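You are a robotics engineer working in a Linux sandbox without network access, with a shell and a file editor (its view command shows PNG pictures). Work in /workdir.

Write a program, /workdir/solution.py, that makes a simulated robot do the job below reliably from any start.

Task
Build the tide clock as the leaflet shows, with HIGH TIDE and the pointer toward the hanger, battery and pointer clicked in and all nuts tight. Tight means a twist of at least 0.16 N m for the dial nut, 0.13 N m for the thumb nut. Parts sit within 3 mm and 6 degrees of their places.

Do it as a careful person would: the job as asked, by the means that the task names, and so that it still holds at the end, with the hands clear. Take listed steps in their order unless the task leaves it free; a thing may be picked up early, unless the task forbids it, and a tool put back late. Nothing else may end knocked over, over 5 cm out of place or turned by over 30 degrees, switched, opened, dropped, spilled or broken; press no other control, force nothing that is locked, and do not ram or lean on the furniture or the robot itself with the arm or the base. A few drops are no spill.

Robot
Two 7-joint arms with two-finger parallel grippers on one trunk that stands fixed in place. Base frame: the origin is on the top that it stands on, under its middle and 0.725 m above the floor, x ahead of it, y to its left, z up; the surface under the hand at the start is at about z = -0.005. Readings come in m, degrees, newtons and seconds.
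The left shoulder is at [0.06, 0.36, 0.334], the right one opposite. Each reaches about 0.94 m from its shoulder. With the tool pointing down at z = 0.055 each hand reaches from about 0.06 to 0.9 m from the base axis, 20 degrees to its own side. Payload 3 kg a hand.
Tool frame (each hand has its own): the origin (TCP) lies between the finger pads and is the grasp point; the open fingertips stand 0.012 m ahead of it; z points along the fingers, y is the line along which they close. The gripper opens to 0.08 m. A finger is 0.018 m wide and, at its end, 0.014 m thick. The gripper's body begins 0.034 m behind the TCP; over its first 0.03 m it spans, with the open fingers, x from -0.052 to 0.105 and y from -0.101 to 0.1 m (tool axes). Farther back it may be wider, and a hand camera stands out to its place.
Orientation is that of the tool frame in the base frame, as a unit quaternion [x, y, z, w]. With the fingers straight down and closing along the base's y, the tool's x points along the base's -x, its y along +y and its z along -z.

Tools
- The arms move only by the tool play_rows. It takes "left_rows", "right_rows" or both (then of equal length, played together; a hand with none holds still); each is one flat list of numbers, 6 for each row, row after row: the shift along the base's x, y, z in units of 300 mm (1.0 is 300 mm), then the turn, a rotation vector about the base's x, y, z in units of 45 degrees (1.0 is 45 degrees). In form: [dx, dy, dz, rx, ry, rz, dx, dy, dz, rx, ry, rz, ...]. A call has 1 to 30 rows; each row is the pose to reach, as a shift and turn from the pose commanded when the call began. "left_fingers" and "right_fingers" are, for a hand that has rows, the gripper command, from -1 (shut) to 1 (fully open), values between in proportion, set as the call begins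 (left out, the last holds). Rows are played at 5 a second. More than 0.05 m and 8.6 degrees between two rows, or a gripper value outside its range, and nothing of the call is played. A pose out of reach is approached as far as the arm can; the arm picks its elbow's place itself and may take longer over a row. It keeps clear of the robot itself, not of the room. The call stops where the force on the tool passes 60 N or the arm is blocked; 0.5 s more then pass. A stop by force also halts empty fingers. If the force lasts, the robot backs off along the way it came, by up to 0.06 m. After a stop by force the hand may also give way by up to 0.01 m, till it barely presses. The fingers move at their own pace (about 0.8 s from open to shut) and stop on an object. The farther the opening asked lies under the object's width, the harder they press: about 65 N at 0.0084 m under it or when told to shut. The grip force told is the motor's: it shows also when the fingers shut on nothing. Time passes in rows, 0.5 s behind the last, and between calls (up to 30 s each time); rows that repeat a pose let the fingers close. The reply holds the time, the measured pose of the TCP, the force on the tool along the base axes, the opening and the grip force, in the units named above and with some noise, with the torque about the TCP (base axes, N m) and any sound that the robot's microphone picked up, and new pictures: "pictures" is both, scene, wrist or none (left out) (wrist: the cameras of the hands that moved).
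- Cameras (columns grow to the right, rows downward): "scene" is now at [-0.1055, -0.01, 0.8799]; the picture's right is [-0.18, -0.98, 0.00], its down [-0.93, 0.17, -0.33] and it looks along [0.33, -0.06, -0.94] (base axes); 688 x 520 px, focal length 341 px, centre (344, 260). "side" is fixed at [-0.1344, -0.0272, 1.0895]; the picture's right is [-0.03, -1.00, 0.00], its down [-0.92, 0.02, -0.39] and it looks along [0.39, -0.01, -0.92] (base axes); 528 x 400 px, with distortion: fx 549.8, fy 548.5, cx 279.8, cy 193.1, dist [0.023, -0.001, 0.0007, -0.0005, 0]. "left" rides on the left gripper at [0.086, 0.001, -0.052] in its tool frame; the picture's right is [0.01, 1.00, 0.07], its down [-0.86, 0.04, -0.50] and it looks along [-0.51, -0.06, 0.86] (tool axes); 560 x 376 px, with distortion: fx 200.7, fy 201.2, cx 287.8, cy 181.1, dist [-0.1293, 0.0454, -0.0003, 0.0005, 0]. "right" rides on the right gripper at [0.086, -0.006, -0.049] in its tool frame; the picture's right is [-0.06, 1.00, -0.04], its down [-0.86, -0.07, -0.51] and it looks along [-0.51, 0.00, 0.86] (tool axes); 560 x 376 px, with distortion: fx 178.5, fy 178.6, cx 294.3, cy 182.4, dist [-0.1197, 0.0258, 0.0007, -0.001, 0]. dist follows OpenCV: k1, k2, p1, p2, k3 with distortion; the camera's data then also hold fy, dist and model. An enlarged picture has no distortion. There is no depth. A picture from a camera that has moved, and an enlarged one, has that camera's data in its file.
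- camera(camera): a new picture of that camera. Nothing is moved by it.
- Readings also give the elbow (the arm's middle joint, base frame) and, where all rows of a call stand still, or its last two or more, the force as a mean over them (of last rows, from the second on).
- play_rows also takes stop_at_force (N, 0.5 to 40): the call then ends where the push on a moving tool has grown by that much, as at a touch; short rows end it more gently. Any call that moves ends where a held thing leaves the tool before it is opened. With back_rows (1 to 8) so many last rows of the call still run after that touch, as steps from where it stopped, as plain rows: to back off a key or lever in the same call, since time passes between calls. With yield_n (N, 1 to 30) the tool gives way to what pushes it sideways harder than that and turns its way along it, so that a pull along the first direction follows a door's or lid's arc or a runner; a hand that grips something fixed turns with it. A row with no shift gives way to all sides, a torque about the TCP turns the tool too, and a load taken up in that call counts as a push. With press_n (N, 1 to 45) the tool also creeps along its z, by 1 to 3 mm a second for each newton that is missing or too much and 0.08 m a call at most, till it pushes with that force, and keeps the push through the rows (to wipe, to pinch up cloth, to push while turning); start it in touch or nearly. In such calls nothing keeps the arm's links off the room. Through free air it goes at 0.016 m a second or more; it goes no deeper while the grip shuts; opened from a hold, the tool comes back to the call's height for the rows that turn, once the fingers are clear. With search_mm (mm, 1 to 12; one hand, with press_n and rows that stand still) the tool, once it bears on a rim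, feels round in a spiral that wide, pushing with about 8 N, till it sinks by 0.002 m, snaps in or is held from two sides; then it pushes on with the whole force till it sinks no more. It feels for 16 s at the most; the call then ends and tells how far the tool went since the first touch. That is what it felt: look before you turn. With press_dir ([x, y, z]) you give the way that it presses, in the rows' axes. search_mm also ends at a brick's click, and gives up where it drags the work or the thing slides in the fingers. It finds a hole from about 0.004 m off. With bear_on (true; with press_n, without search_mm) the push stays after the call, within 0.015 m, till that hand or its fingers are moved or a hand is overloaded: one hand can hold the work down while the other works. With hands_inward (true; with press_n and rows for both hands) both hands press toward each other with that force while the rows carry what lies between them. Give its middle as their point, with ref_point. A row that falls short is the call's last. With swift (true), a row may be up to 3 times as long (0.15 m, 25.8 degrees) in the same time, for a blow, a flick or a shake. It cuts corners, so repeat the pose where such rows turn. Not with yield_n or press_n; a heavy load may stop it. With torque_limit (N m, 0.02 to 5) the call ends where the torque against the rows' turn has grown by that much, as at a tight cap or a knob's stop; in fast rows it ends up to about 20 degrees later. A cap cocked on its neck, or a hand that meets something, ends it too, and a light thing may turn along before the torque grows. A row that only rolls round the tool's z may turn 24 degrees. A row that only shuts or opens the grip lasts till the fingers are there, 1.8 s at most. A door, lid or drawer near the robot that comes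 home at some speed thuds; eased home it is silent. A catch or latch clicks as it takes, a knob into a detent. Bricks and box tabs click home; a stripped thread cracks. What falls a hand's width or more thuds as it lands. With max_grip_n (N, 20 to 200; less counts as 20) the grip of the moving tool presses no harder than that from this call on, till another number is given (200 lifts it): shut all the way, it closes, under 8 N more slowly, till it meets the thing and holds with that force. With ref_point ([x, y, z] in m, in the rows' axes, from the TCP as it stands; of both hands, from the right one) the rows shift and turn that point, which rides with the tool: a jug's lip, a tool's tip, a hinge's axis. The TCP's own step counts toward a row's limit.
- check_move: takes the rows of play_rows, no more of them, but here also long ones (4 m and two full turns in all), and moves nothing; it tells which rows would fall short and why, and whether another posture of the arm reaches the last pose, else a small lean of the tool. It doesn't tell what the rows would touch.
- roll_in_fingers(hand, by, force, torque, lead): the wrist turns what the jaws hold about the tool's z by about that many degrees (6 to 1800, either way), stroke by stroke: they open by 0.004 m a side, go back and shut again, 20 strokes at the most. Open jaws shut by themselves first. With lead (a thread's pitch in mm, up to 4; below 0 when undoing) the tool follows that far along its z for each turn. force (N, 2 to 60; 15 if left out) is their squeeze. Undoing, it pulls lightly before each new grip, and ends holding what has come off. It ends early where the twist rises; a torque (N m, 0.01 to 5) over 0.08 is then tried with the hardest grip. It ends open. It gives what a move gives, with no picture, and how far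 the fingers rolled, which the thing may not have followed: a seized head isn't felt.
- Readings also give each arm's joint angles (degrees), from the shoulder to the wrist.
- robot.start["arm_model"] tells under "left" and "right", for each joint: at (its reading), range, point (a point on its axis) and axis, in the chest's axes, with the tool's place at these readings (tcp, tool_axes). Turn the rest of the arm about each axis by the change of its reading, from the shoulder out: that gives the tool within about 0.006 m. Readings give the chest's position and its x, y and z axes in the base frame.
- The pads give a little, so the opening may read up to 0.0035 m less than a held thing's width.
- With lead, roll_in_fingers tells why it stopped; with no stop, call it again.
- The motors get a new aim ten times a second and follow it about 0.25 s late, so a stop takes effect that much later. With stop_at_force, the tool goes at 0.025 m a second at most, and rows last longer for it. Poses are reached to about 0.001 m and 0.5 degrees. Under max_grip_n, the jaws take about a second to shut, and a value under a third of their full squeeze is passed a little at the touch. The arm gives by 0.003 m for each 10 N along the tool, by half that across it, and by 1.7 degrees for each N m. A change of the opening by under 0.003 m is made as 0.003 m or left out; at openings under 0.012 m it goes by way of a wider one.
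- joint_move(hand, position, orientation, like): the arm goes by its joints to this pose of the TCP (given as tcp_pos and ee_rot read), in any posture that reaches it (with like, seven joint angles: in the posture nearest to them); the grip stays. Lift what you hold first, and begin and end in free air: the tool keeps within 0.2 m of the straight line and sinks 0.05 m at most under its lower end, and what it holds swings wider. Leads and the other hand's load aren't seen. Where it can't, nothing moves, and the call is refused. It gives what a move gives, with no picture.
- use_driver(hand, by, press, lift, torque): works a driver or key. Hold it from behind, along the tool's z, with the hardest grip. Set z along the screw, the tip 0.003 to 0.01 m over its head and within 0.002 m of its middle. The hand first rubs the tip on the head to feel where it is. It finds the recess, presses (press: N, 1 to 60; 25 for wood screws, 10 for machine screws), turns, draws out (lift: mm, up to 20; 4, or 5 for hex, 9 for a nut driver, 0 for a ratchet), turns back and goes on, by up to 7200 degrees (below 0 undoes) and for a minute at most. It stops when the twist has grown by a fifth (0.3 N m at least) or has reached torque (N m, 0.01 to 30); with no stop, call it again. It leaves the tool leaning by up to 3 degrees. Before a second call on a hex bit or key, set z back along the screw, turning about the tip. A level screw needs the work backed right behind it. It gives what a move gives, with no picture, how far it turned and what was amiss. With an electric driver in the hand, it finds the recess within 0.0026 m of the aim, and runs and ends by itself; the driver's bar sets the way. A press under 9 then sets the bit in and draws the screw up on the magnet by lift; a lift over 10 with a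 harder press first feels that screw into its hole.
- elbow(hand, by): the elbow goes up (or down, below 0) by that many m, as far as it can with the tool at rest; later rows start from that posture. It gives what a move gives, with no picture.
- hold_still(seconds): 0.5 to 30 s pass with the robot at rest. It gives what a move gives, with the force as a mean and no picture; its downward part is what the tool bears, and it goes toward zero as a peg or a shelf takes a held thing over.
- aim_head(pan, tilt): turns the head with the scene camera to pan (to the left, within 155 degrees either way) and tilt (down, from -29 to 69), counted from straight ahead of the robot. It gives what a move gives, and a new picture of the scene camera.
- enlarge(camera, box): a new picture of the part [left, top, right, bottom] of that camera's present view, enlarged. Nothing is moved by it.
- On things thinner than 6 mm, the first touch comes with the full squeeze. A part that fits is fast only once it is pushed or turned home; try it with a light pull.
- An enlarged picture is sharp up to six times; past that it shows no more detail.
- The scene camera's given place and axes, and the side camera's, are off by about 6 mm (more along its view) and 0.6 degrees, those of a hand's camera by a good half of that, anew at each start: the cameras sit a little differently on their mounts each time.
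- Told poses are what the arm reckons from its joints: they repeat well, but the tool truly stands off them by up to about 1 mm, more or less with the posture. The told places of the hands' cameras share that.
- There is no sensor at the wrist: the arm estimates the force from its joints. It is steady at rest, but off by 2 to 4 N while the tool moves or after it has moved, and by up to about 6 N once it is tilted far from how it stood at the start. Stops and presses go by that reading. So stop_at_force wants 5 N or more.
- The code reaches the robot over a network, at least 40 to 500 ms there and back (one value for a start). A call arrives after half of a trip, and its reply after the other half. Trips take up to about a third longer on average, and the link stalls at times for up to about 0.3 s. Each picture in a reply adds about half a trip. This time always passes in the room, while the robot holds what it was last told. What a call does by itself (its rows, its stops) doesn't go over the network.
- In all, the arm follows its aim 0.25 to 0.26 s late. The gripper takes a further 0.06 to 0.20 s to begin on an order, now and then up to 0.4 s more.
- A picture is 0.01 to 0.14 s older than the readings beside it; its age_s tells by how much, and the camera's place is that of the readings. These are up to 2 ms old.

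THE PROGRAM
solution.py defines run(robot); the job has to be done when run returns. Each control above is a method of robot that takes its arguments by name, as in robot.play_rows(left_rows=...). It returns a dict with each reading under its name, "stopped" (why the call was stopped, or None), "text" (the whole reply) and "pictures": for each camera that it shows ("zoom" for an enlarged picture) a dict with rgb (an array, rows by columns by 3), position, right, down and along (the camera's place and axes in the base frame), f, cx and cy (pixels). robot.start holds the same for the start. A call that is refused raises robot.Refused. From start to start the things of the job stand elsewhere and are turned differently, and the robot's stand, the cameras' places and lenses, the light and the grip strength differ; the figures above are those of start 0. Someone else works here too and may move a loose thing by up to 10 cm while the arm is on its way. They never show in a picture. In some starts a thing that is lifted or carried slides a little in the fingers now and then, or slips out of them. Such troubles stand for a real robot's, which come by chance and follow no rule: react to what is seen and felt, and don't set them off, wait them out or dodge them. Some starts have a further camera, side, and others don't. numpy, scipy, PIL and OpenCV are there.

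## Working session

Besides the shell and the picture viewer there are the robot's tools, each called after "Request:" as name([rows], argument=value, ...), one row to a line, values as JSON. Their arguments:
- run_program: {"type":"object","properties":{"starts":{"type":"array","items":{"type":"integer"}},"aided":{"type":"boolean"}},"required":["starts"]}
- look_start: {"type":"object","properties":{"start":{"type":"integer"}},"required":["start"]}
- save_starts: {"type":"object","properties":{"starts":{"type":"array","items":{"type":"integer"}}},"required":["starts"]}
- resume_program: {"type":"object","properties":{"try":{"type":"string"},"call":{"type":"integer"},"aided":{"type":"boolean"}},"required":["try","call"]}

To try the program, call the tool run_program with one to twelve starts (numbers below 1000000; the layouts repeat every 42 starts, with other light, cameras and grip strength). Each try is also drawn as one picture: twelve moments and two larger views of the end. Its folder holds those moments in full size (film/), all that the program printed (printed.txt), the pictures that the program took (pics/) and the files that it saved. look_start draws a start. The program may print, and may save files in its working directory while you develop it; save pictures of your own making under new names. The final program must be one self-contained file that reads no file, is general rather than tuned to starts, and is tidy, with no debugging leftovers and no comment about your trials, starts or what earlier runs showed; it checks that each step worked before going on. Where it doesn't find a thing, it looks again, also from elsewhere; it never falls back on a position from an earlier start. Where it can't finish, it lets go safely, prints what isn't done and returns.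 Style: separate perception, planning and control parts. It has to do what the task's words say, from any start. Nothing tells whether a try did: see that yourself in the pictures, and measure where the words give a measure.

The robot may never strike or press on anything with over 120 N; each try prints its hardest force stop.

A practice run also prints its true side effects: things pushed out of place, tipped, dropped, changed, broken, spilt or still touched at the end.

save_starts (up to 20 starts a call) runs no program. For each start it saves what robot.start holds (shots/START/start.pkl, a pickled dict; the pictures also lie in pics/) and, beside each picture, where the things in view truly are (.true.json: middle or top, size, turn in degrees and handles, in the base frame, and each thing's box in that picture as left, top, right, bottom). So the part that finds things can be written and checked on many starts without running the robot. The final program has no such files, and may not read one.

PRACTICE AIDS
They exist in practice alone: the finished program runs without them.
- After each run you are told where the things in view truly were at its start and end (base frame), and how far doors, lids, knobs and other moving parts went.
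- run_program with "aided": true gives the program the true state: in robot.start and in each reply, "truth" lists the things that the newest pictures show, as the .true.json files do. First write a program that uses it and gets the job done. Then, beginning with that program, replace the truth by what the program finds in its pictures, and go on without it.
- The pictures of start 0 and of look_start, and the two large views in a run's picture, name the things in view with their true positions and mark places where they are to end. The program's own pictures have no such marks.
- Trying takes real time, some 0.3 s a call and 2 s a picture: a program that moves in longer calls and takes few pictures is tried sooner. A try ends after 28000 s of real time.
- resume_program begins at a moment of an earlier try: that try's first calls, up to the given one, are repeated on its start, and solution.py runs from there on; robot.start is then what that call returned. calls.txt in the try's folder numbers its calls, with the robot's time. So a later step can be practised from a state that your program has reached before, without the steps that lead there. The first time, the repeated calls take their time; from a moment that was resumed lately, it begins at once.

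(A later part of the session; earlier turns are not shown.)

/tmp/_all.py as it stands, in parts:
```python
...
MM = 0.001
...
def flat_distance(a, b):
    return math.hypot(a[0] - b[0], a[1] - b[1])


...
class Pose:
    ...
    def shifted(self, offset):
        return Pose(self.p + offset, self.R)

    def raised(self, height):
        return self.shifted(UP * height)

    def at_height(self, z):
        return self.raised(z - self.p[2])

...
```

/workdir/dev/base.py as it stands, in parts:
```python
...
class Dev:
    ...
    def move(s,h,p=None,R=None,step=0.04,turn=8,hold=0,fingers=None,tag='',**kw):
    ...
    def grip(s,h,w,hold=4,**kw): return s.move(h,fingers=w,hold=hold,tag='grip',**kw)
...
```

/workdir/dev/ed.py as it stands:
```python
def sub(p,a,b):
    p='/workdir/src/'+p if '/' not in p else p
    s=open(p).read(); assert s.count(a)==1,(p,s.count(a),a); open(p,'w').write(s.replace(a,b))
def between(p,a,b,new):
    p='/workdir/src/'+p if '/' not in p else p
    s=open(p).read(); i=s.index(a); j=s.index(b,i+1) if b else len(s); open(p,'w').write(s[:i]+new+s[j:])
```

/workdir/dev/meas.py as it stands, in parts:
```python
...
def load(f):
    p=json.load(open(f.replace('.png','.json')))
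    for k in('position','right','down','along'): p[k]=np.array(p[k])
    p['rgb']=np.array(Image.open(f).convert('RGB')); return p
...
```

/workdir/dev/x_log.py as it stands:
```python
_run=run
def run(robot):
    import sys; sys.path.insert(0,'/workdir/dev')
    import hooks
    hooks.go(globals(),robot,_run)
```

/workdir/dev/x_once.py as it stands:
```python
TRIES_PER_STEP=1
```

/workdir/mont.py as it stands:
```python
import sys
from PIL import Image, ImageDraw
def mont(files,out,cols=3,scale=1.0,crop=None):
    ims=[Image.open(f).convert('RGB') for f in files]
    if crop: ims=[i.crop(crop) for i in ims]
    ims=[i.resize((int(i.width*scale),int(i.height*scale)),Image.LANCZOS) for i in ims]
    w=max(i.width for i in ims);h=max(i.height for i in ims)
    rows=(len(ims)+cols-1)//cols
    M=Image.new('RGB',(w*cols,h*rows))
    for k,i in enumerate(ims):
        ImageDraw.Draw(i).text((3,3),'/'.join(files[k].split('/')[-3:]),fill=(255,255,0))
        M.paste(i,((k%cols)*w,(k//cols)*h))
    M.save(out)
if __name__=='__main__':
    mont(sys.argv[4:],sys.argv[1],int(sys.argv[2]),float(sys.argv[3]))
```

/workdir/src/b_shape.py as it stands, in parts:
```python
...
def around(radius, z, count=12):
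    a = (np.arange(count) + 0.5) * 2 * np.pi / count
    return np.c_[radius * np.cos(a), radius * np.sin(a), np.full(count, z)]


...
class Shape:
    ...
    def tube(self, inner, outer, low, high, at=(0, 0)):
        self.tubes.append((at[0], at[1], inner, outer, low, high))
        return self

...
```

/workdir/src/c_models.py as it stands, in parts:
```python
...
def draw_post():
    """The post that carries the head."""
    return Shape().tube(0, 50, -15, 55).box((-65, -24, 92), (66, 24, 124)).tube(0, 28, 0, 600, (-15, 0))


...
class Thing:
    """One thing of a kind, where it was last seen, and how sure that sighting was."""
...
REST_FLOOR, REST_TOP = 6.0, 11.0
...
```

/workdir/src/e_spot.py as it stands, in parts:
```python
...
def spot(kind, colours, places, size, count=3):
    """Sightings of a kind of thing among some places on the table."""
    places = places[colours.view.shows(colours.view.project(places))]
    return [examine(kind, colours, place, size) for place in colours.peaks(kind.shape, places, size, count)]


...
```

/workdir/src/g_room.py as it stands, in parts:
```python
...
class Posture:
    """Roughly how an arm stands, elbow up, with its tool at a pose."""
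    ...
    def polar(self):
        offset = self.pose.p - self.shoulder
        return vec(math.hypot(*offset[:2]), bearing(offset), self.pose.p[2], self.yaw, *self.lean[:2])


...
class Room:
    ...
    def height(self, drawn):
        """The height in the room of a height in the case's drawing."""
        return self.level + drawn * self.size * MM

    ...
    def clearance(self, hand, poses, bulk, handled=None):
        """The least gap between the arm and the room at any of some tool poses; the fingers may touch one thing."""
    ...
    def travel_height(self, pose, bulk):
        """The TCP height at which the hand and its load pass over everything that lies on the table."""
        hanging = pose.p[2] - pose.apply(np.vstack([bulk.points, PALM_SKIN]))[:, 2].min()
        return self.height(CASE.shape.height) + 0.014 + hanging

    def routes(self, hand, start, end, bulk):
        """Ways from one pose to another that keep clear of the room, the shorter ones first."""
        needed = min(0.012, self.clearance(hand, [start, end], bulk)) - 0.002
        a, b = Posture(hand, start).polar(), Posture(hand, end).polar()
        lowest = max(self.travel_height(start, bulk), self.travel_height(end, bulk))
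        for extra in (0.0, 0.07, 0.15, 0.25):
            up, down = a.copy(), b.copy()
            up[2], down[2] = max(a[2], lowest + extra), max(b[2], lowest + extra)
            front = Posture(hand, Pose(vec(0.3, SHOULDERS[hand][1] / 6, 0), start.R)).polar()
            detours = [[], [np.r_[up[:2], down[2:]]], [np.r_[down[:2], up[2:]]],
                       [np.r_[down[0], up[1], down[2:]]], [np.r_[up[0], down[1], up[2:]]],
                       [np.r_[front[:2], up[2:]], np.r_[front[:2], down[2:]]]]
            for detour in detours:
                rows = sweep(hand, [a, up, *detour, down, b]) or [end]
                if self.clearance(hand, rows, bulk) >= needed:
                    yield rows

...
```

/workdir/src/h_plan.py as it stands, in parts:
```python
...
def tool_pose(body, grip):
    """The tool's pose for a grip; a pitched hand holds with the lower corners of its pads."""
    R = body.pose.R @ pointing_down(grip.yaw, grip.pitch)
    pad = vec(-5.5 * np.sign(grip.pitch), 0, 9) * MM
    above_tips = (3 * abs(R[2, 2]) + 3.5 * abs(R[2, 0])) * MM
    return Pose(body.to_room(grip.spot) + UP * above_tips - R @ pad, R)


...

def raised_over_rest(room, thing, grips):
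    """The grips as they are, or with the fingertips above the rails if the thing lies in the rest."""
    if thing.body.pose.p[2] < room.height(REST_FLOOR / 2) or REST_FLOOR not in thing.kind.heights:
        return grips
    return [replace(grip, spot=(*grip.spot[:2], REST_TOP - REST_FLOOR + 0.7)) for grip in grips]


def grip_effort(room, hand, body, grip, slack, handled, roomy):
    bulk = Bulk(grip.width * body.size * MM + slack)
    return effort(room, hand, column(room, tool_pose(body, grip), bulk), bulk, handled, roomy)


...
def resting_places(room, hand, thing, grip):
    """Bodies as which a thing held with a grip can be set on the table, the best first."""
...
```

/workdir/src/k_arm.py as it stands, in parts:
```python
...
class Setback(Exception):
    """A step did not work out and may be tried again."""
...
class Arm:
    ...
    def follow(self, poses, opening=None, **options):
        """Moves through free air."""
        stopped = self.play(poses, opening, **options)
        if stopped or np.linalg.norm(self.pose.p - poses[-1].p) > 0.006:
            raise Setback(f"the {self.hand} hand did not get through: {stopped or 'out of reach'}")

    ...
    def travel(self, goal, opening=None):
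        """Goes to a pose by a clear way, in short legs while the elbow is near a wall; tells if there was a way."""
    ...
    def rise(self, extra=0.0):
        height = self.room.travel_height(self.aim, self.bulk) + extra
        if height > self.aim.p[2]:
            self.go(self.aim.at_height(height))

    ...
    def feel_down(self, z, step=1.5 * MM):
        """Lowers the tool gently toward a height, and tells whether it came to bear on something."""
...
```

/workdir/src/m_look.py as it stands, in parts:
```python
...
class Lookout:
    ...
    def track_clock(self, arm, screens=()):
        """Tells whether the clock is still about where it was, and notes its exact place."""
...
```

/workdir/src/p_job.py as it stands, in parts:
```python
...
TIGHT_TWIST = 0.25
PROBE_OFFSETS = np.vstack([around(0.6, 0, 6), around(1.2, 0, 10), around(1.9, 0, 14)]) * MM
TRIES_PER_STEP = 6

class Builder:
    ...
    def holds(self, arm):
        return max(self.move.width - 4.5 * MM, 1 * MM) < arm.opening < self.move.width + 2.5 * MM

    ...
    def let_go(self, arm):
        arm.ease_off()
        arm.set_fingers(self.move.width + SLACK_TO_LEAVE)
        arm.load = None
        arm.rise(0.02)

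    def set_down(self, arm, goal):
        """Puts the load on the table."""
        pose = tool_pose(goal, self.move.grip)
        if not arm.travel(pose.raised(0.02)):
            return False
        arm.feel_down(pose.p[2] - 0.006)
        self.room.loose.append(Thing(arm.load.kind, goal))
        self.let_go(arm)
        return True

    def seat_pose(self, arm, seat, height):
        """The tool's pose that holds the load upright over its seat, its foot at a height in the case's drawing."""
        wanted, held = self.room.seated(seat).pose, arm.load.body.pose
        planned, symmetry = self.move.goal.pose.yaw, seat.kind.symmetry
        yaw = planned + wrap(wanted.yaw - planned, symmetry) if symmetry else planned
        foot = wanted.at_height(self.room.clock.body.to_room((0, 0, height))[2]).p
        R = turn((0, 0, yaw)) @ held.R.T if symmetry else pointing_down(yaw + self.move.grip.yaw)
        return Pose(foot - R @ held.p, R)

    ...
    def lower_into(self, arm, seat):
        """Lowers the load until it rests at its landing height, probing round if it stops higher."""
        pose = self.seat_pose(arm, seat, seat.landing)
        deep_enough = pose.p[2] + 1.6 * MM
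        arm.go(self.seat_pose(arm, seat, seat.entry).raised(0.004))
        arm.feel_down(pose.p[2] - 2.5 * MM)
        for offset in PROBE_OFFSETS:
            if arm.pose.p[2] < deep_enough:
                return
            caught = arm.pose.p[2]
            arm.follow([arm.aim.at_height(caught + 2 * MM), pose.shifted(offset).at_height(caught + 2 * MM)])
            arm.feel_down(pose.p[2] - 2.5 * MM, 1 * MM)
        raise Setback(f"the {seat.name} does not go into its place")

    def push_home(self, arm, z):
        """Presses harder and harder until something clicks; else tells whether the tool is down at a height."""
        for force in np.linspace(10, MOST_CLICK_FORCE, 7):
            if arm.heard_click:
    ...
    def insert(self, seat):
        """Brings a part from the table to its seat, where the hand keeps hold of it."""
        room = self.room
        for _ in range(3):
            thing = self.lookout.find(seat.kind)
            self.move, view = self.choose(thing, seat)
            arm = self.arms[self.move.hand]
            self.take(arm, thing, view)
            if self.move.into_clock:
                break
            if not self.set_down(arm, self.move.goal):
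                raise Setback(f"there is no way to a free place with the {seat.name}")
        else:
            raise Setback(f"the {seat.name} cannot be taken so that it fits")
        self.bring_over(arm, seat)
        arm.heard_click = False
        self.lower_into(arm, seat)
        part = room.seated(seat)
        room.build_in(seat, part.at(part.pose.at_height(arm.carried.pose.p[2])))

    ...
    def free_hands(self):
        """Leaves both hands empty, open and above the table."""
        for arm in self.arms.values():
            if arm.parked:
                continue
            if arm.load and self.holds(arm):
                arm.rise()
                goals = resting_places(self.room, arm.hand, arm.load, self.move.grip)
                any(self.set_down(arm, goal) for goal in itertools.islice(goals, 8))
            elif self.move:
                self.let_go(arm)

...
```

Request:
run_program(starts=[2,3,11,12], aided=true)

```text
start 2: the program ran to its end; ended at 74 s after 51 calls; force stops 0; side effects: none; picture: runs/027_start2/film.png
truly, at the start (base frame, m): wooden clock case middle [0.404, -0.071, 0.024], turned -134.0 degrees; clock movement middle [0.309, 0.097, 0.016], turned -59.0 degrees; tide dial middle [0.352, 0.239, -0.002], turned -94.0 degrees; porthole ring middle [0.431, -0.289, 0.001], turned 33.0 degrees; clock battery middle [0.165, 0.15, -0.001], turned -54.0 degrees; dial nut middle [0.309, -0.362, -0.004], turned -18.0 degrees; clock pointer middle [0.255, -0.187, -0.002], turned -139.0 degrees; thumb nut middle [0.249, 0.019, -0.002], turned -95.0 degrees; thumb nut middle [0.208, -0.102, -0.002], turned -155.0 degrees; leaflet middle [0.643, 0.037, 0.13], turned -82.0 degrees
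truly, at the end (base frame, m): wooden clock case middle [0.404, -0.071, 0.024], turned -134.0 degrees; clock movement middle [0.376, 0.083, 0.016], turned -56.0 degrees; tide dial middle [0.352, 0.239, -0.002], turned -94.0 degrees; porthole ring middle [0.431, -0.289, 0.001], turned 33.0 degrees; clock battery middle [0.165, 0.15, -0.001], turned -54.0 degrees; dial nut middle [0.309, -0.362, -0.004], turned -18.0 degrees; clock pointer middle [0.255, -0.187, -0.002], turned -139.0 degrees; thumb nut middle [0.249, 0.019, -0.002], turned -95.0 degrees; thumb nut middle [0.208, -0.102, -0.002], turned -155.0 degrees
[45] Setback: the movement is no longer under the hand
[51] Not done: movement, battery, dial, dial nut, pointer, ring, first thumb nut, second thumb nut

start 3: the program ran to its end; ended at 115 s after 73 calls; force stops 0; side effects: none; picture: runs/027_start3/film.png
truly, at the start (base frame, m): wooden clock case middle [0.39, 0.033, 0.027], turned -7.0 degrees; clock movement middle [0.1, 0.186, 0.018], turned -112.0 degrees; tide dial middle [0.387, 0.295, -0.001], turned -178.0 degrees; porthole ring middle [0.39, -0.204, 0.003], turned 170.0 degrees; clock battery middle [0.268, 0.244, 0.0], turned -90.0 degrees; dial nut middle [0.163, -0.256, -0.002], turned 17.0 degrees; clock pointer middle [0.325, -0.375, 0.0], turned -162.0 degrees; thumb nut middle [0.218, -0.032, 0.0], turned 66.0 degrees; thumb nut middle [0.235, 0.119, 0.0], turned -59.0 degrees; leaflet middle [0.638, 0.003, 0.12], turned -91.0 degrees
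truly, at the end (base frame, m): wooden clock case middle [0.39, 0.033, 0.027], turned -7.0 degrees; clock movement middle [0.193, -0.002, 0.026], turned 180.0 degrees; tide dial middle [0.387, 0.295, -0.001], turned -178.0 degrees; porthole ring middle [0.39, -0.204, 0.003], turned 170.0 degrees; clock battery middle [0.268, 0.244, 0.0], turned -90.0 degrees; dial nut middle [0.163, -0.256, -0.002], turned 17.0 degrees; clock pointer middle [0.325, -0.375, 0.0], turned -162.0 degrees; thumb nut middle [0.218, -0.032, 0.0], turned 66.0 degrees; thumb nut middle [0.235, 0.119, 0.0], turned -59.0 degrees
[67] Setback: the movement is no longer under the hand
[73] Not done: movement, battery, dial, dial nut, pointer, ring, first thumb nut, second thumb nut

start 11: the program ran to its end; ended at 159 s after 101 calls; force stops 0; side effects: none; picture: runs/027_start11/film.png
truly, at the start (base frame, m): wooden clock case middle [0.377, -0.006, 0.026], turned 91.0 degrees; clock movement middle [0.181, 0.13, 0.016], turned 58.0 degrees; tide dial middle [0.391, -0.227, -0.003], turned 88.0 degrees; porthole ring middle [0.492, 0.249, 0.001], turned 8.0 degrees; clock battery middle [0.256, -0.221, -0.002], turned -36.0 degrees; dial nut middle [0.36, -0.505, -0.005], turned 30.0 degrees; clock pointer middle [0.347, 0.177, -0.003], turned -174.0 degrees; thumb nut middle [0.265, -0.391, -0.003], turned 23.0 degrees; thumb nut middle [0.531, -0.356, -0.003], turned -68.0 degrees; leaflet middle [0.65, -0.086, 0.128], turned -91.0 degrees
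truly, at the end (base frame, m): wooden clock case middle [0.377, -0.006, 0.026], turned 91.0 degrees; clock movement middle [0.404, -0.006, 0.023], turned 91.0 degrees; tide dial middle [0.391, -0.227, -0.003], turned 88.0 degrees; porthole ring middle [0.492, 0.249, 0.001], turned 8.0 degrees; clock battery middle [0.201, -0.211, -0.002], turned -8.0 degrees; dial nut middle [0.36, -0.505, -0.005], turned 30.0 degrees; clock pointer middle [0.347, 0.177, -0.003], turned -174.0 degrees; thumb nut middle [0.265, -0.391, -0.003], turned 23.0 degrees; thumb nut middle [0.531, -0.356, -0.003], turned -68.0 degrees
[94] Setback: the battery is no longer under the hand
[101] Not done: battery, dial, dial nut, pointer, ring, first thumb nut, second thumb nut

start 12: the program ran to its end; ended at 282 s after 163 calls; force stops 0; side effects: none; picture: runs/027_start12/film.png
truly, at the start (base frame, m): wooden clock case middle [0.401, 0.068, 0.027], turned -123.0 degrees; clock movement middle [0.207, -0.089, 0.018], turned 54.0 degrees; tide dial middle [0.448, -0.334, 0.0], turned -164.0 degrees; porthole ring middle [0.415, 0.32, 0.003], turned 178.0 degrees; clock battery middle [0.201, 0.198, 0.001], turned -103.0 degrees; dial nut middle [0.182, -0.223, -0.002], turned 108.0 degrees; clock pointer middle [0.263, -0.399, 0.0], turned -147.0 degrees; thumb nut middle [0.457, -0.148, 0.0], turned -17.0 degrees; thumb nut middle [0.276, -0.257, 0.0], turned 126.0 degrees; leaflet middle [0.646, 0.01, 0.134], turned -90.0 degrees
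truly, at the end (base frame, m): wooden clock case middle [0.401, 0.068, 0.027], turned -123.0 degrees; clock movement middle [0.381, 0.082, 0.024], turned -123.0 degrees; tide dial middle [0.384, 0.08, 0.033], turned -123.0 degrees; porthole ring middle [0.415, 0.32, 0.003], turned 178.0 degrees; clock battery middle [0.366, 0.091, 0.018], turned -123.0 degrees; dial nut middle [0.182, -0.223, -0.002], turned 108.0 degrees; clock pointer middle [0.263, -0.399, 0.0], turned -147.0 degrees; thumb nut middle [0.457, -0.148, 0.0], turned -17.0 degrees; thumb nut middle [0.276, -0.257, 0.0], turned 126.0 degrees
[156] Setback: there is no way to the dial nut
[163] Not done: dial nut, pointer, ring, first thumb nut, second thumb nut
```

```bash
cd /workdir && ./lg 027_start2 18 40 | grep -v '>>'; ./lg 027_start3 36 | grep -v '>>';  ./lg 027_start12 128 150| grep -v '>>'; W=250 ./lg 027_start12 146 157 all
```

```text
 20   29   find_again True case [395.3 -56.6 -18.7] yaw-133.7 sc0.73 ERR[6.1 0.1 -10.7] y0.3
 23   34   find_again True case [394.7 -49.5 -18.7] yaw-135.6 sc0.52 ERR[5.5 7.2 -10.7] y-1.6
 26   39   find_again True case [383.1 -56.3 -11.9] yaw-133.6 sc0.81 ERR[-6.1 0.4 -3.9] y0.4
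 29   43   find_again True case [386.1 -55.1 -5.0] yaw-134.7 sc0.52 ERR[-3.1 1.6 3.0] y-0.7
 36   57   calib right [-0.9 -1.1 -8.9] [-0.04 -0.24 -0.34] size0.9795 level-7.8 ['0.86', '0.90', '0.81', '0.84', '0.88', '0.86', '0.90', '0.69'] ERR[-0.4 -0.3 0.2] y0.6
 40   60   find_again True movement [312.7 99.3 -7.8] yaw-59.2 sc0.79 ERR[0.3 0.3 0.2] y-0.2
 37   66   calib right [1.1 0.6 -7.2] [ 0.53 -0.39  0.29] size1.0430 level-6.8 ['0.88', '0.90', '0.89', '0.91', '0.90', '0.88', '0.90', '0.90'] ERR[-0.4 1.4 0.2] y-0.0
 41   70   find_again True movement [102.9 186.1 -6.8] yaw-111.4 sc0.80 ERR[-1.0 1.7 0.2] y0.6
 42   70   move right table [ 0  0 28] 75 pitch -20 cost0.50
 46   75   triangulate movement [103.3 185.7 -6.5] yaw-111.8 d [0.4 -0.4 0.3] sc0.71 n385 ERR[-0.6 1.3 0.5] y0.2
 46   75   triangulate movement [103.4 185.6 -6.5] yaw-111.8 d [0.1 -0.1 0.0] sc0.78 n192 ERR[-0.5 1.2 0.5] y0.2
 62  100   find_again True movement [193.0 -4.5 -6.8] yaw178.8 sc0.60 ERR[0.0 1.6 0.2] y-1.2 truetilt13
 63  100   move right clock [ 0  0 28] 165 pitch 0.0 cost0.18
 67  105   triangulate movement [193.0 -4.7 -6.1] yaw178.8 d [-0.0 -0.1 0.7] sc0.28 n325 ERR[0.0 1.5 0.9] y-1.2 truetilt13
 67  105   triangulate movement [193.0 -4.7 -6.1] yaw178.8 d [-0.0 -0.1 0.0] sc0.24 n184 ERR[0.0 1.4 0.9] y-1.2 truetilt13
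 67  105 PRINT Setback: the movement is no longer under the hand
 73  114 PRINT Not done: movement, battery, dial, dial nut, pointer, ring, first thumb nut, second thumb nut
 73  114 END real146
130  223   triangulate dial [447.7 -334.4 -5.6] yaw-164.5 d [0.0 -0.0 0.4] sc0.86 n347 ERR[-0.3 -0.4 0.4] y-0.5
130  223   triangulate dial [447.7 -334.4 -5.6] yaw-164.5 d [0.0 -0.0 0.0] sc0.86 n179 ERR[-0.3 -0.4 0.4] y-0.5
138  235   track_clock case [384.6 79.0 -5.8] yaw-122.5 d [0.2 0.1 0.4] sc0.66 n202 ERR[1.1 -0.4 0.2] y0.5
139  235   line_up dial [385.7 77.6 77.3] yaw-122.8 tilt0.3 d [0.4 -0.2 -0.5] sc0.75 n172 ERR[0.7 -0.4 1.3] y0.2
139  235   line_up dial [385.9 77.6 77.2] yaw-122.9 tilt0.3 d [0.6 -0.2 -0.6] sc0.75 n172 ERR[0.9 -0.4 1.2] y0.1
139  235   line_up movement [384.7 79.4 0.2] yaw-122.5 d [-0.4 0.6 0.0] sc0.71 n62 ERR[0.4 -0.4 0.2] y0.5
142  245   landed at 32.96 off [0.1 0.3 1.0]
146  249   track_clock case [384.4 78.8 -5.6] yaw-122.9 d [-0.2 -0.2 0.2] sc0.80 n355 ERR[0.9 -0.6 0.4] y0.1
147  249   inspect dial [385.2 79.4 26.2] yaw-123.1 d [0.2 -0.4 0.0] sc0.58 n182 ERR[1.2 -0.6 -0.8] y-0.1
146  249   . enlarge right
146  249   track_clock case [384.4 78.8 -5.6] yaw-122.9 d [-0.2 -0.2 0.2] sc0.80 n355 ERR[0.9 -0.6 0.4] y0.1
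147  249   . enlarge right
147  249   inspect case [384.4 78.8 -5.6] yaw-122.9 d [-0.2 -0.2 0.2] sc0.80 n355 ERR[0.9 -0.6 0.4] y0.1
147  249   inspect dial [385.2 79.4 26.2] yaw-123.1 d [0.2 -0.4 0.0] sc0.58 n182 ERR[1.2 -0.6 -0.8] y-0.1
147  249 >> fit_part dial nut real293
147  249 >> choose dial nut dial nut real293
148  249   . check right ok
149  255   . play_ r 17 [399.9 -359.9 530.1] F [-1.6 0.6 -0.3] Tz 0.03 w6.6 
150  257   . joint r 0 [400.3 -359.7 529.7] F [-1.2 0.4 0.2] Tz -0.04 w6.6 
151  257   . check left ok
151  257 >> study  dial nut   real299
152  257   . check left ok
153  263   . play_ l 18 [378.0 71.9 295.8] F [-3.2 0.0 -0.2] Tz 0.06 w26.1 
154  267   . play_ l 16 [151.3 -139.4 87.0] F [-3.4 -2.6 0.5] Tz 0.01 w26.1 
155  267   . enlarge left
155  267   find_again True dial nut [182.8 -223.3 -6.0] yaw0.0 sc0.94 ERR[0.8 -0.3 0.0]
156  267   . check left ok
156  267   move left clock [0.  0.  2.5] 75 pitch 0.0 cost0.15
156  267 >> take  dial nut  real308
156  267 PRINT Setback: there is no way to the dial nut
156  267 >> free_hands real309
157  269   . play_ l 1 [151.4 -139.3 87.0] F [-3.4 -2.1 0.8] Tz 0.02 w26.1 
```

```bash
cd /workdir && ./lg 027_start3 0 20 | grep seen; python mont.py /tmp/m1.png 2 0.9 runs/027_start3/pics/01[5-9]_zoom.png; ls runs/027_start3/pics | grep png | head -16 | tr '\n' ' '
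```

```text
 17   10   seen case [380.1 7.3 -5.0] yaw-7.4 sc0.67 ERR[-7.3 -4.1 2.0] y-0.4
 17   10   seen ring [380.0 -205.8 -5.0] yaw168.7 sc0.90 ERR[-10.0 -1.8 2.0] y-1.3
 17   10   seen dial [383.7 288.2 -5.0] yaw-178.6 sc0.84 ERR[-3.3 -6.8 2.0] y-0.6
 17   10   seen movement [102.4 183.0 -5.0] yaw-112.0 sc0.82 ERR[-1.4 -1.4 2.0] y0.0
 17   10   seen battery [266.0 239.9 -5.0] yaw-92.7 sc0.81 ERR[-2.0 -4.1 2.2] y-2.7 truetilt105
 17   10   seen pointer [305.4 -355.1 1.2] yaw-162.8 sc0.89 ERR[-14.2 3.1 8.2] y-0.8
 17   10   seen thumb nut [231.5 115.4 -5.0] yaw0.0 sc0.89 ERR[-3.5 -3.6 2.0]
 17   10   seen dial nut [154.8 -253.8 -5.0] yaw0.0 sc0.78 ERR[-8.2 2.2 2.0]
 17   10   seen rest [251.4 302.5 -5.0] yaw92.7 sc0.74 
000_left.png 000_right.png 000_scene.png 000_side.png 010_scene.png 011_zoom.png 012_zoom.png 013_zoom.png 014_zoom.png 015_zoom.png 017_zoom.png 018_zoom.png 019_zoom.png 023_zoom.png 027_zoom.png 031_zoom.png 
```

View /tmp/m1.png

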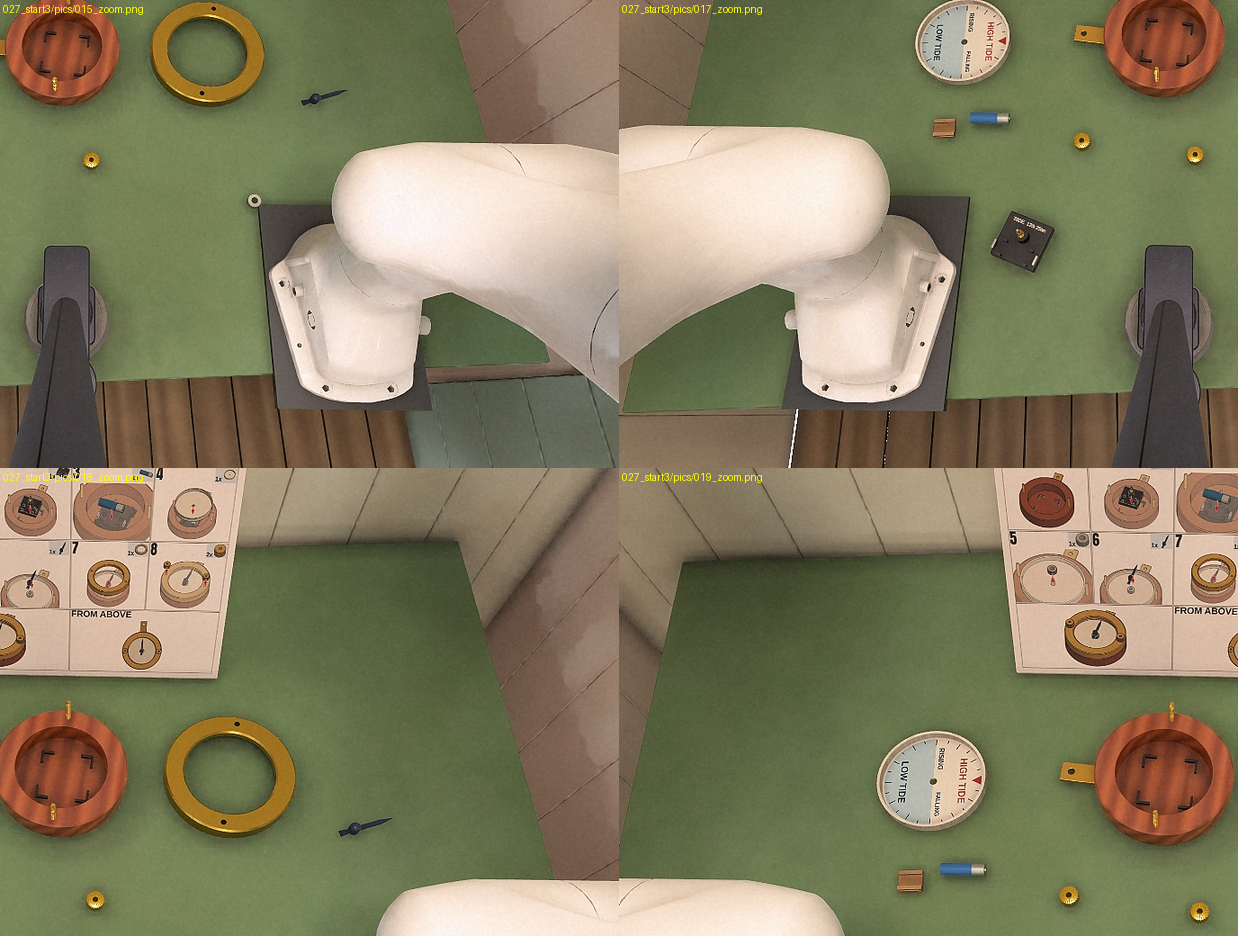

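```bash
cd /workdir/dev && cat > e.py <<'E'
from ed import *
sub('c_models.py','.tube(0, 28, 0, 600, (-15, 0))','.tube(0, 28, 0, 380, (-20, 0))')
between('g_room.py','        needed = min(0.012','        for extra in','''        a, b = Posture(hand, start).polar(), Posture(hand, end).polar()
        lowest = max(self.travel_height(start, bulk), self.travel_height(end, bulk))
        ends = [pose.at_height(max(pose.p[2], lowest)) for pose in (start, end)]
        needed = min(0.012, self.clearance(hand, ends, bulk)) - 0.002
''')
sub('g_room.py','''                if self.clearance(hand, rows, bulk) >= needed:''','''                if self.clearance(hand, [*ends, *(row for row in rows if row.p[2] > lowest - 1e-5)], bulk) >= needed:''')
between('h_plan.py','def raised_over_rest','def grip_effort','''def raised_over_rest(room, thing, grips):
    """Grips with the fingertips above the rails if the thing lies in the rest, and else at their usual height."""
    if REST_FLOOR not in thing.kind.heights:
        return grips
    in_rest = thing.body.pose.p[2] > room.height(REST_FLOOR / 2)
    tips = REST_TOP - REST_FLOOR + 0.7 if in_rest else thing.kind.grips[0].spot[2]
    return [replace(grip, spot=(*grip.spot[:2], tips)) for grip in grips]


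''')
between('p_job.py','    def set_down','    def seat_pose','''    def set_down(self, arm, first=()):
        """Puts the load on the table, at the first free place where nothing turns out to lie under it."""
        room, taken = self.room, []
        for goal in itertools.chain(first, resting_places(room, arm.hand, arm.load, self.move.grip)):
            pose = tool_pose(goal, self.move.grip)
            if any(flat_distance(goal.pose.p, place) < 0.03 for place in taken) or not arm.travel(pose.raised(0.022)):
                continue
            arm.feel_down(pose.p[2] - 0.006)
            if arm.pose.p[2] < pose.p[2] + 0.004 or len(taken) == 2:
                room.loose.append(Thing(arm.load.kind, goal))
                return self.let_go(arm)
            taken.append(goal.pose.p)
            arm.rise()
        raise Setback(f"there is no free place for the {arm.load.kind.name}")

''')
sub('p_job.py','''            if not self.set_down(arm, self.move.goal):
                raise Setback(f"there is no way to a free place with the {seat.name}")
''','''            self.set_down(arm, [self.move.goal])
''')
sub('p_job.py','''                goals = resting_places(self.room, arm.hand, arm.load, self.move.grip)
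                any(self.set_down(arm, goal) for goal in itertools.islice(goals, 8))
''','''                self.set_down(arm)
''')
between('p_job.py','        arm.feel_down(pose.p[2] - 2.5 * MM)\n        for offset','        raise Setback(f"the {seat.name} does not go into','''        for offset in PROBE_OFFSETS:
            if offset.any():
                clear = arm.pose.p[2] + 2 * MM
                arm.follow([arm.aim.at_height(clear), pose.shifted(offset).at_height(clear)])
            if not arm.feel_down(pose.p[2] - 4.5 * MM, 1 * MM) or not self.holds(arm):
                break
            if arm.pose.p[2] < deep_enough:
                return
            if not offset.any() and not self.lookout.track_clock(arm):
                break
''')
sub('p_job.py','np.vstack([around(0.6, 0, 6)','np.vstack([np.zeros(3), around(0.6, 0, 6)')
sub('p_job.py','TRIES_PER_STEP = 6','TRIES_PER_STEP = 8')
open('x_once.py','w').write('TRIES_PER_STEP=3\n')
E
python e.py && cd .. && python build.py dev/x_once.py dev/x_log.py
```

```text
(no output)
```

Request:
run_program(starts=[2,3,11,12], aided=true)

```text
start 2: the program ran to its end; ended at 761 s after 561 calls; force stops 0; side effects: none; picture: runs/028_start2/film.png
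truly, at the start (base frame, m): wooden clock case middle [0.404, -0.071, 0.024], turned -134.0 degrees; clock movement middle [0.309, 0.097, 0.016], turned -59.0 degrees; tide dial middle [0.352, 0.239, -0.002], turned -94.0 degrees; porthole ring middle [0.431, -0.289, 0.001], turned 33.0 degrees; clock battery middle [0.165, 0.15, -0.001], turned -54.0 degrees; dial nut middle [0.309, -0.362, -0.004], turned -18.0 degrees; clock pointer middle [0.255, -0.187, -0.002], turned -139.0 degrees; thumb nut middle [0.249, 0.019, -0.002], turned -95.0 degrees; thumb nut middle [0.208, -0.102, -0.002], turned -155.0 degrees; leaflet middle [0.643, 0.037, 0.13], turned -82.0 degrees
truly, at the end (base frame, m): wooden clock case middle [0.37, -0.067, 0.024], turned 125.0 degrees; clock movement middle [0.39, -0.053, 0.022], turned 125.0 degrees; tide dial middle [0.387, -0.055, 0.03], turned 125.0 degrees; porthole ring middle [0.386, -0.055, 0.035], turned -55.0 degrees; clock battery middle [0.404, -0.044, 0.017], turned 126.0 degrees; dial nut middle [0.387, -0.055, 0.032], turned 126.0 degrees; clock pointer middle [0.373, -0.065, 0.044], turned 126.0 degrees; thumb nut middle [0.348, 0.0, 0.05], turned 118.0 degrees; thumb nut middle [0.208, -0.102, -0.002], turned -155.0 degrees
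[45] Setback: the movement is no longer under the hand
[128] Setback: the dial is no longer under the hand
[149] Setback: the dial is no longer under the hand
[428] Setback: the first thumb nut does not go into its place
[525] Setback: the clock has moved away under the hand
[553] Setback: the clock has moved away under the hand
[561] Not done: first thumb nut, second thumb nut

start 3: the program ran to its end; ended at 363 s after 239 calls; force stops 0; side effects: none; picture: runs/028_start3/film.png
truly, at the start (base frame, m): wooden clock case middle [0.39, 0.033, 0.027], turned -7.0 degrees; clock movement middle [0.1, 0.186, 0.018], turned -112.0 degrees; tide dial middle [0.387, 0.295, -0.001], turned -178.0 degrees; porthole ring middle [0.39, -0.204, 0.003], turned 170.0 degrees; clock battery middle [0.268, 0.244, 0.0], turned -90.0 degrees; dial nut middle [0.163, -0.256, -0.002], turned 17.0 degrees; clock pointer middle [0.325, -0.375, 0.0], turned -162.0 degrees; thumb nut middle [0.218, -0.032, 0.0], turned 66.0 degrees; thumb nut middle [0.235, 0.119, 0.0], turned -59.0 degrees; leaflet middle [0.638, 0.003, 0.12], turned -91.0 degrees
truly, at the end (base frame, m): wooden clock case middle [0.39, 0.033, 0.027], turned -7.0 degrees; clock movement middle [0.388, 0.008, 0.024], turned -7.0 degrees; tide dial middle [0.388, 0.012, 0.034], turned -6.0 degrees; porthole ring middle [0.39, -0.204, 0.003], turned 170.0 degrees; clock battery middle [0.385, -0.01, 0.019], turned -7.0 degrees; dial nut middle [0.163, -0.256, -0.002], turned 17.0 degrees; clock pointer middle [0.325, -0.375, 0.0], turned -162.0 degrees; thumb nut middle [0.218, -0.032, 0.0], turned 66.0 degrees; thumb nut middle [0.235, 0.119, 0.0], turned -59.0 degrees
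[167] Setback: the case does not stand where the hand felt it
[200] Setback: the case does not stand where the hand felt it
[233] Setback: the case does not stand where the hand felt it
[239] Not done: dial nut, pointer, ring, first thumb nut, second thumb nut

start 11: the program ran to its end; ended at 436 s after 332 calls; force stops 0; side effects: tc nut is still touched; picture: runs/028_start11/film.png
truly, at the start (base frame, m): wooden clock case middle [0.377, -0.006, 0.026], turned 91.0 degrees; clock movement middle [0.181, 0.13, 0.016], turned 58.0 degrees; tide dial middle [0.391, -0.227, -0.003], turned 88.0 degrees; porthole ring middle [0.492, 0.249, 0.001], turned 8.0 degrees; clock battery middle [0.256, -0.221, -0.002], turned -36.0 degrees; dial nut middle [0.36, -0.505, -0.005], turned 30.0 degrees; clock pointer middle [0.347, 0.177, -0.003], turned -174.0 degrees; thumb nut middle [0.265, -0.391, -0.003], turned 23.0 degrees; thumb nut middle [0.531, -0.356, -0.003], turned -68.0 degrees; leaflet middle [0.65, -0.086, 0.128], turned -91.0 degrees
truly, at the end (base frame, m): wooden clock case middle [0.377, -0.006, 0.026], turned 91.0 degrees; clock movement middle [0.291, 0.095, 0.016], turned 133.0 degrees; tide dial middle [0.288, 0.093, 0.026], turned 133.0 degrees; porthole ring middle [0.492, 0.249, 0.001], turned 8.0 degrees; clock battery middle [0.304, 0.108, 0.011], turned 133.0 degrees; dial nut middle [0.288, 0.093, 0.034], turned 106.0 degrees; clock pointer middle [0.347, 0.177, -0.003], turned -174.0 degrees; thumb nut middle [0.265, -0.391, -0.003], turned 23.0 degrees; thumb nut middle [0.531, -0.356, -0.003], turned -68.0 degrees; leaflet middle [0.65, -0.086, 0.128], turned -91.0 degrees
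[191] Setback: the right hand did not get through: stopped in row 7 (right hand): the held thing left the tool; the commanded pose is now the measured one
[316] Setback: the dial nut does not go into its place
[320] Setback: the right hand did not get through: stopped in row 3 (right hand): the force on the tool changed by as much as was asked; the commanded pose now lies on the row's line, as far along as the tool got
[324] Setback: the right hand did not get through: stopped in row 3 (right hand): the force on the tool changed by as much as was asked; the commanded pose now lies on the row's line, as far along as the tool got
[328] Setback: the right hand did not get through: stopped in row 3 (right hand): the force on the tool changed by as much as was asked; the commanded pose now lies on the row's line, as far along as the tool got
[332] Setback: the right hand did not get through: stopped in row 3 (right hand): the force on the tool changed by as much as was asked; the commanded pose now lies on the row's line, as far along as the tool got
[332] Not done: dial nut, pointer, ring, first thumb nut, second thumb nut

start 12: the program ran to its end; ended at 673 s after 397 calls; force stops 0; side effects: none; picture: runs/028_start12/film.png
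truly, at the start (base frame, m): wooden clock case middle [0.401, 0.068, 0.027], turned -123.0 degrees; clock movement middle [0.207, -0.089, 0.018], turned 54.0 degrees; tide dial middle [0.448, -0.334, 0.0], turned -164.0 degrees; porthole ring middle [0.415, 0.32, 0.003], turned 178.0 degrees; clock battery middle [0.201, 0.198, 0.001], turned -103.0 degrees; dial nut middle [0.182, -0.223, -0.002], turned 108.0 degrees; clock pointer middle [0.263, -0.399, 0.0], turned -147.0 degrees; thumb nut middle [0.457, -0.148, 0.0], turned -17.0 degrees; thumb nut middle [0.276, -0.257, 0.0], turned 126.0 degrees; leaflet middle [0.646, 0.01, 0.134], turned -90.0 degrees
truly, at the end (base frame, m): wooden clock case middle [0.372, 0.107, 0.027], turned 43.0 degrees; clock movement middle [0.389, 0.089, 0.024], turned 43.0 degrees; tide dial middle [0.386, 0.093, 0.033], turned 43.0 degrees; porthole ring middle [0.386, 0.092, 0.037], turned -137.0 degrees; clock battery middle [0.4, 0.077, 0.019], turned 44.0 degrees; dial nut middle [0.386, 0.092, 0.034], turned 137.0 degrees; clock pointer middle [0.374, 0.105, 0.046], turned 43.0 degrees; thumb nut middle [0.457, -0.148, 0.0], turned -17.0 degrees; thumb nut middle [0.446, -0.049, 0.0], turned -137.0 degrees
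[238] Setback: the right hand did not get through: stopped in row 12 (right hand): the held thing left the tool; the commanded pose is now the measured one
[338] Setback: the left hand did not get through: stopped in row 4 (left hand): the held thing left the tool; the commanded pose is now the measured one
[348] Setback: the case is not to be seen
[385] Setback: the first thumb nut does not go into its place
[397] Not done: first thumb nut, second thumb nut
```

```bash
cd /workdir && ./lg 028_start2 120 400 | grep -v 'seen\|gauge_nut [cdt]\|>> study\|>> choose\|>> take\|>> bring\|>> lower\|track_clock\|find_again' | cut -c1-140
```

```text
124  154   move right clock [ 0.  61.5  5. ] 0 pitch 0.0 cost0.02
128  159   triangulate dial [351.7 242.1 -8.1] yaw-94.4 d [0.3 0.1 -0.5] sc0.38 n345 ERR[-0.3 3.1 -0.1] y-0.4
128  159   triangulate dial [351.8 242.1 -8.1] yaw-94.4 d [0.1 0.0 0.0] sc0.35 n179 ERR[-0.2 3.1 -0.1] y-0.4
128  159 PRINT Setback: the dial is no longer under the hand
128  159 >> free_hands real209
131  162 >> survey real212
140  168 >> fit_part dial real230
145  183   move right clock [ -0.  -61.5   5. ] 360 pitch 0.0 cost0.07
149  188   triangulate dial [351.8 241.5 -7.3] yaw-94.5 d [0.0 0.0 0.4] sc0.35 n341 ERR[-0.2 2.5 0.7] y-0.5
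149  188   triangulate dial [352.0 241.5 -7.3] yaw-94.5 d [0.2 0.0 0.0] sc0.32 n176 ERR[-0.0 2.5 0.7] y-0.5
149  188 PRINT Setback: the dial is no longer under the hand
149  188 >> free_hands real246
152  192 >> survey real249
161  197 >> fit_part dial real267
166  213   move right clock [15.9 59.4  5. ] -15 pitch 0.0 cost0.22
170  218   triangulate dial [352.2 241.5 -7.9] yaw-94.5 d [0.3 -0.0 -0.3] sc0.38 n345 ERR[0.2 2.5 0.1] y-0.5
170  218   triangulate dial [352.2 241.5 -7.9] yaw-94.5 d [0.0 0.0 0.0] sc0.37 n179 ERR[0.2 2.5 0.1] y-0.5
178  226   line_up dial [388.2 -57.5 74.3] yaw-135.3 tilt0.4 d [-0.5 0.3 0.2] sc0.74 n166 ERR[-0.8 0.5 0.3] y-0.3
178  226   line_up dial [388.2 -57.4 74.3] yaw-135.3 tilt0.4 d [0.0 -0.3 0.2] sc0.74 n166 ERR[-0.8 0.6 0.3] y-0.3
178  226   line_up movement [389.3 -57.4 -1.7] yaw-133.3 d [-0.1 -0.5 0.0] sc0.55 n36 ERR[0.4 0.3 0.3] y0.7
181  234   landed at 32.94 off [0.1 0.4 0.9]
186  238   inspect dial [389.5 -57.5 24.0] yaw-133.4 d [0.1 0.0 0.0] sc0.76 n178 ERR[-0.5 0.5 -0.0] y-0.4
186  238 >> fit_part dial nut real312
189  242 >> calibrate  real315
211  276   calib left [-3.0 0.8 -0.2] [-0.41  0.29 -0.39] size0.9793 level-8.7 ['0.82', '0.82', '0.75', '0.77', '0.79', '0.81', '0.81', '0.7
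216  281   move left clock [0.  0.  2.5] 315 pitch 0.0 cost0.82
220  286   triangulate dial nut [307.9 -361.7 -8.6] yaw0.0 d [-0.5 -0.5 0.1] sc0.60 n178 ERR[-1.1 0.3 -0.6]
220  286   triangulate dial nut [307.9 -361.7 -8.6] yaw0.0 d [0.0 0.0 0.0] sc0.84 n90 ERR[-1.1 0.3 -0.6]
228  294   line_up dial nut [388.2 -57.7 74.4] yaw16.8 tilt0.2 d [-0.1 0.0 -0.0] sc0.93 n62 ERR[-0.8 0.3 -0.6]
228  294   line_up dial nut [387.8 -57.4 74.1] yaw16.8 tilt0.5 d [-0.5 0.3 -0.3] sc0.93 n63 ERR[-1.2 0.6 -0.9]
228  294   line_up movement [388.6 -57.4 -2.3] yaw-133.0 d [-0.1 0.1 0.0] sc0.82 n45 ERR[-0.2 0.4 -0.3] y1.0
231  301   landed at 40.71 off [0.3 -0.5 5.6]
231  301 >> screw_down  dial nut real386
235  309   = gauge_nut 4.03
238  317   = gauge_nut 3.19
241  324   = gauge_nut 2.36
244  332   = gauge_nut 1.92
247  339   = gauge_nut 1.17
250  347   = gauge_nut 1.24
253  355   = gauge_nut 0.42
254  358 >> tighten  dial nut  real490
258  362   watch_turning case [388.7 -56.0 -7.9] yaw-132.8 d [-0.2 -0.6 0.3] sc0.45 n221 ERR[-0.8 0.1 0.1] y105.2
258  362   watch_turning case [388.8 -55.9 -7.9] yaw-146.0 d [-0.2 -0.7 0.3] sc0.57 n222 ERR[-0.7 0.2 0.1] y92.0
258  362   = watch_turning 12.73
260  364   = tighten True
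268  368   inspect dial nut [388.3 -55.9 25.6] yaw121.7 d [-0.2 -0.1 0.0] sc0.68 n87 ERR[-0.7 0.1 -1.4]
268  368 >> fit_part pointer real507
273  371   move left clock [0.  0.  2.8] 270 pitch 0.0 cost0.13
277  375   triangulate pointer [242.7 -173.9 -8.7] yaw-139.7 d [0.5 0.3 -0.1] sc0.57 n261 ERR[-1.4 0.6 -0.7] y-0.7
277  375   triangulate pointer [242.0 -174.4 -4.2] yaw-138.9 d [0.4 -0.2 -1.4] sc0.45 n262 ERR[-2.1 0.1 3.8] y0.1
277  375   triangulate pointer [242.8 -173.8 -8.7] yaw-139.7 d [0.1 0.1 0.0] sc0.75 n117 ERR[-1.3 0.6 -0.7] y-0.7
285  384   line_up pointer [387.8 -55.6 74.5] yaw123.6 tilt0.1 d [-0.3 0.3 0.4] sc0.77 n85 ERR[-0.2 0.3 -0.5] y0.6
285  384   line_up pointer [388.7 -55.0 75.2] yaw123.7 tilt0.3 d [0.7 1.0 1.0] sc0.80 n85 ERR[0.8 0.9 0.2] y0.7
285  384   line_up movement [388.4 -55.5 -2.1] yaw122.6 d [-0.1 -0.3 0.0] sc0.65 n28 ERR[-0.3 0.5 -0.1] y1.6
288  390   landed at 45.62 off [0.1 0.4 -0.2]
288  390 >> push_home   real540
288  390   = push_home True
293  393   inspect pointer [388.3 -55.3 37.0] yaw122.5 d [-0.2 -0.2 0.0] sc0.85 n126 ERR[-0.8 0.9 -0.0] y0.5
293  393 >> fit_part ring real545
299  399   move left clock [17.5 65.2  6. ] 165 pitch 0.0 cost0.69
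303  404   triangulate ring [430.2 -289.4 -8.8] yaw32.7 d [0.1 0.1 -0.2] sc0.75 n352 ERR[-0.8 -0.4 -0.8] y-0.3
303  404   triangulate ring [430.2 -289.3 -8.8] yaw32.7 d [0.0 0.0 0.0] sc0.75 n165 ERR[-0.8 -0.3 -0.8] y-0.3
311  413   line_up ring [387.9 -54.8 74.9] yaw-57.5 tilt0.4 d [-0.8 0.2 0.4] sc0.73 n97 ERR[-1.1 1.2 -0.1] y0.5
311  413   line_up ring [387.6 -55.2 74.6] yaw-57.4 tilt0.2 d [0.0 -0.2 0.0] sc0.75 n98 ERR[-1.4 0.8 -0.4] y0.6
346  458   landed at 35.39 off [0.1 2.7 2.3]
354  462   inspect ring [387.9 -56.1 23.7] yaw121.1 d [-0.4 -0.4 0.0] sc0.53 n207 ERR[-1.1 -0.1 -1.3] y0.1
354  462 >> fit_part first thumb nut real660
359  465   move left clock [0 0 6] 135 pitch 0.0 cost0.01
363  470   triangulate thumb nut [247.2 19.9 -8.0] yaw0.0 d [0.5 0.6 0.7] sc0.58 n170 ERR[-1.8 0.9 0.0]
363  470   triangulate thumb nut [247.2 19.9 -8.0] yaw0.0 d [0.0 0.0 0.0] sc0.80 n90 ERR[-1.8 0.9 0.0]
371  477   line_up thumb nut [349.9 -1.5 74.1] yaw16.7 tilt0.8 d [-0.1 -0.4 0.1] sc0.88 n64 ERR[-2.1 0.5 0.1] truetilt1
371  477   line_up thumb nut [350.3 -1.9 73.9] yaw16.7 tilt1.5 d [0.3 -0.1 -0.1] sc0.89 n65 ERR[-1.7 0.1 -0.1] truetilt1
```

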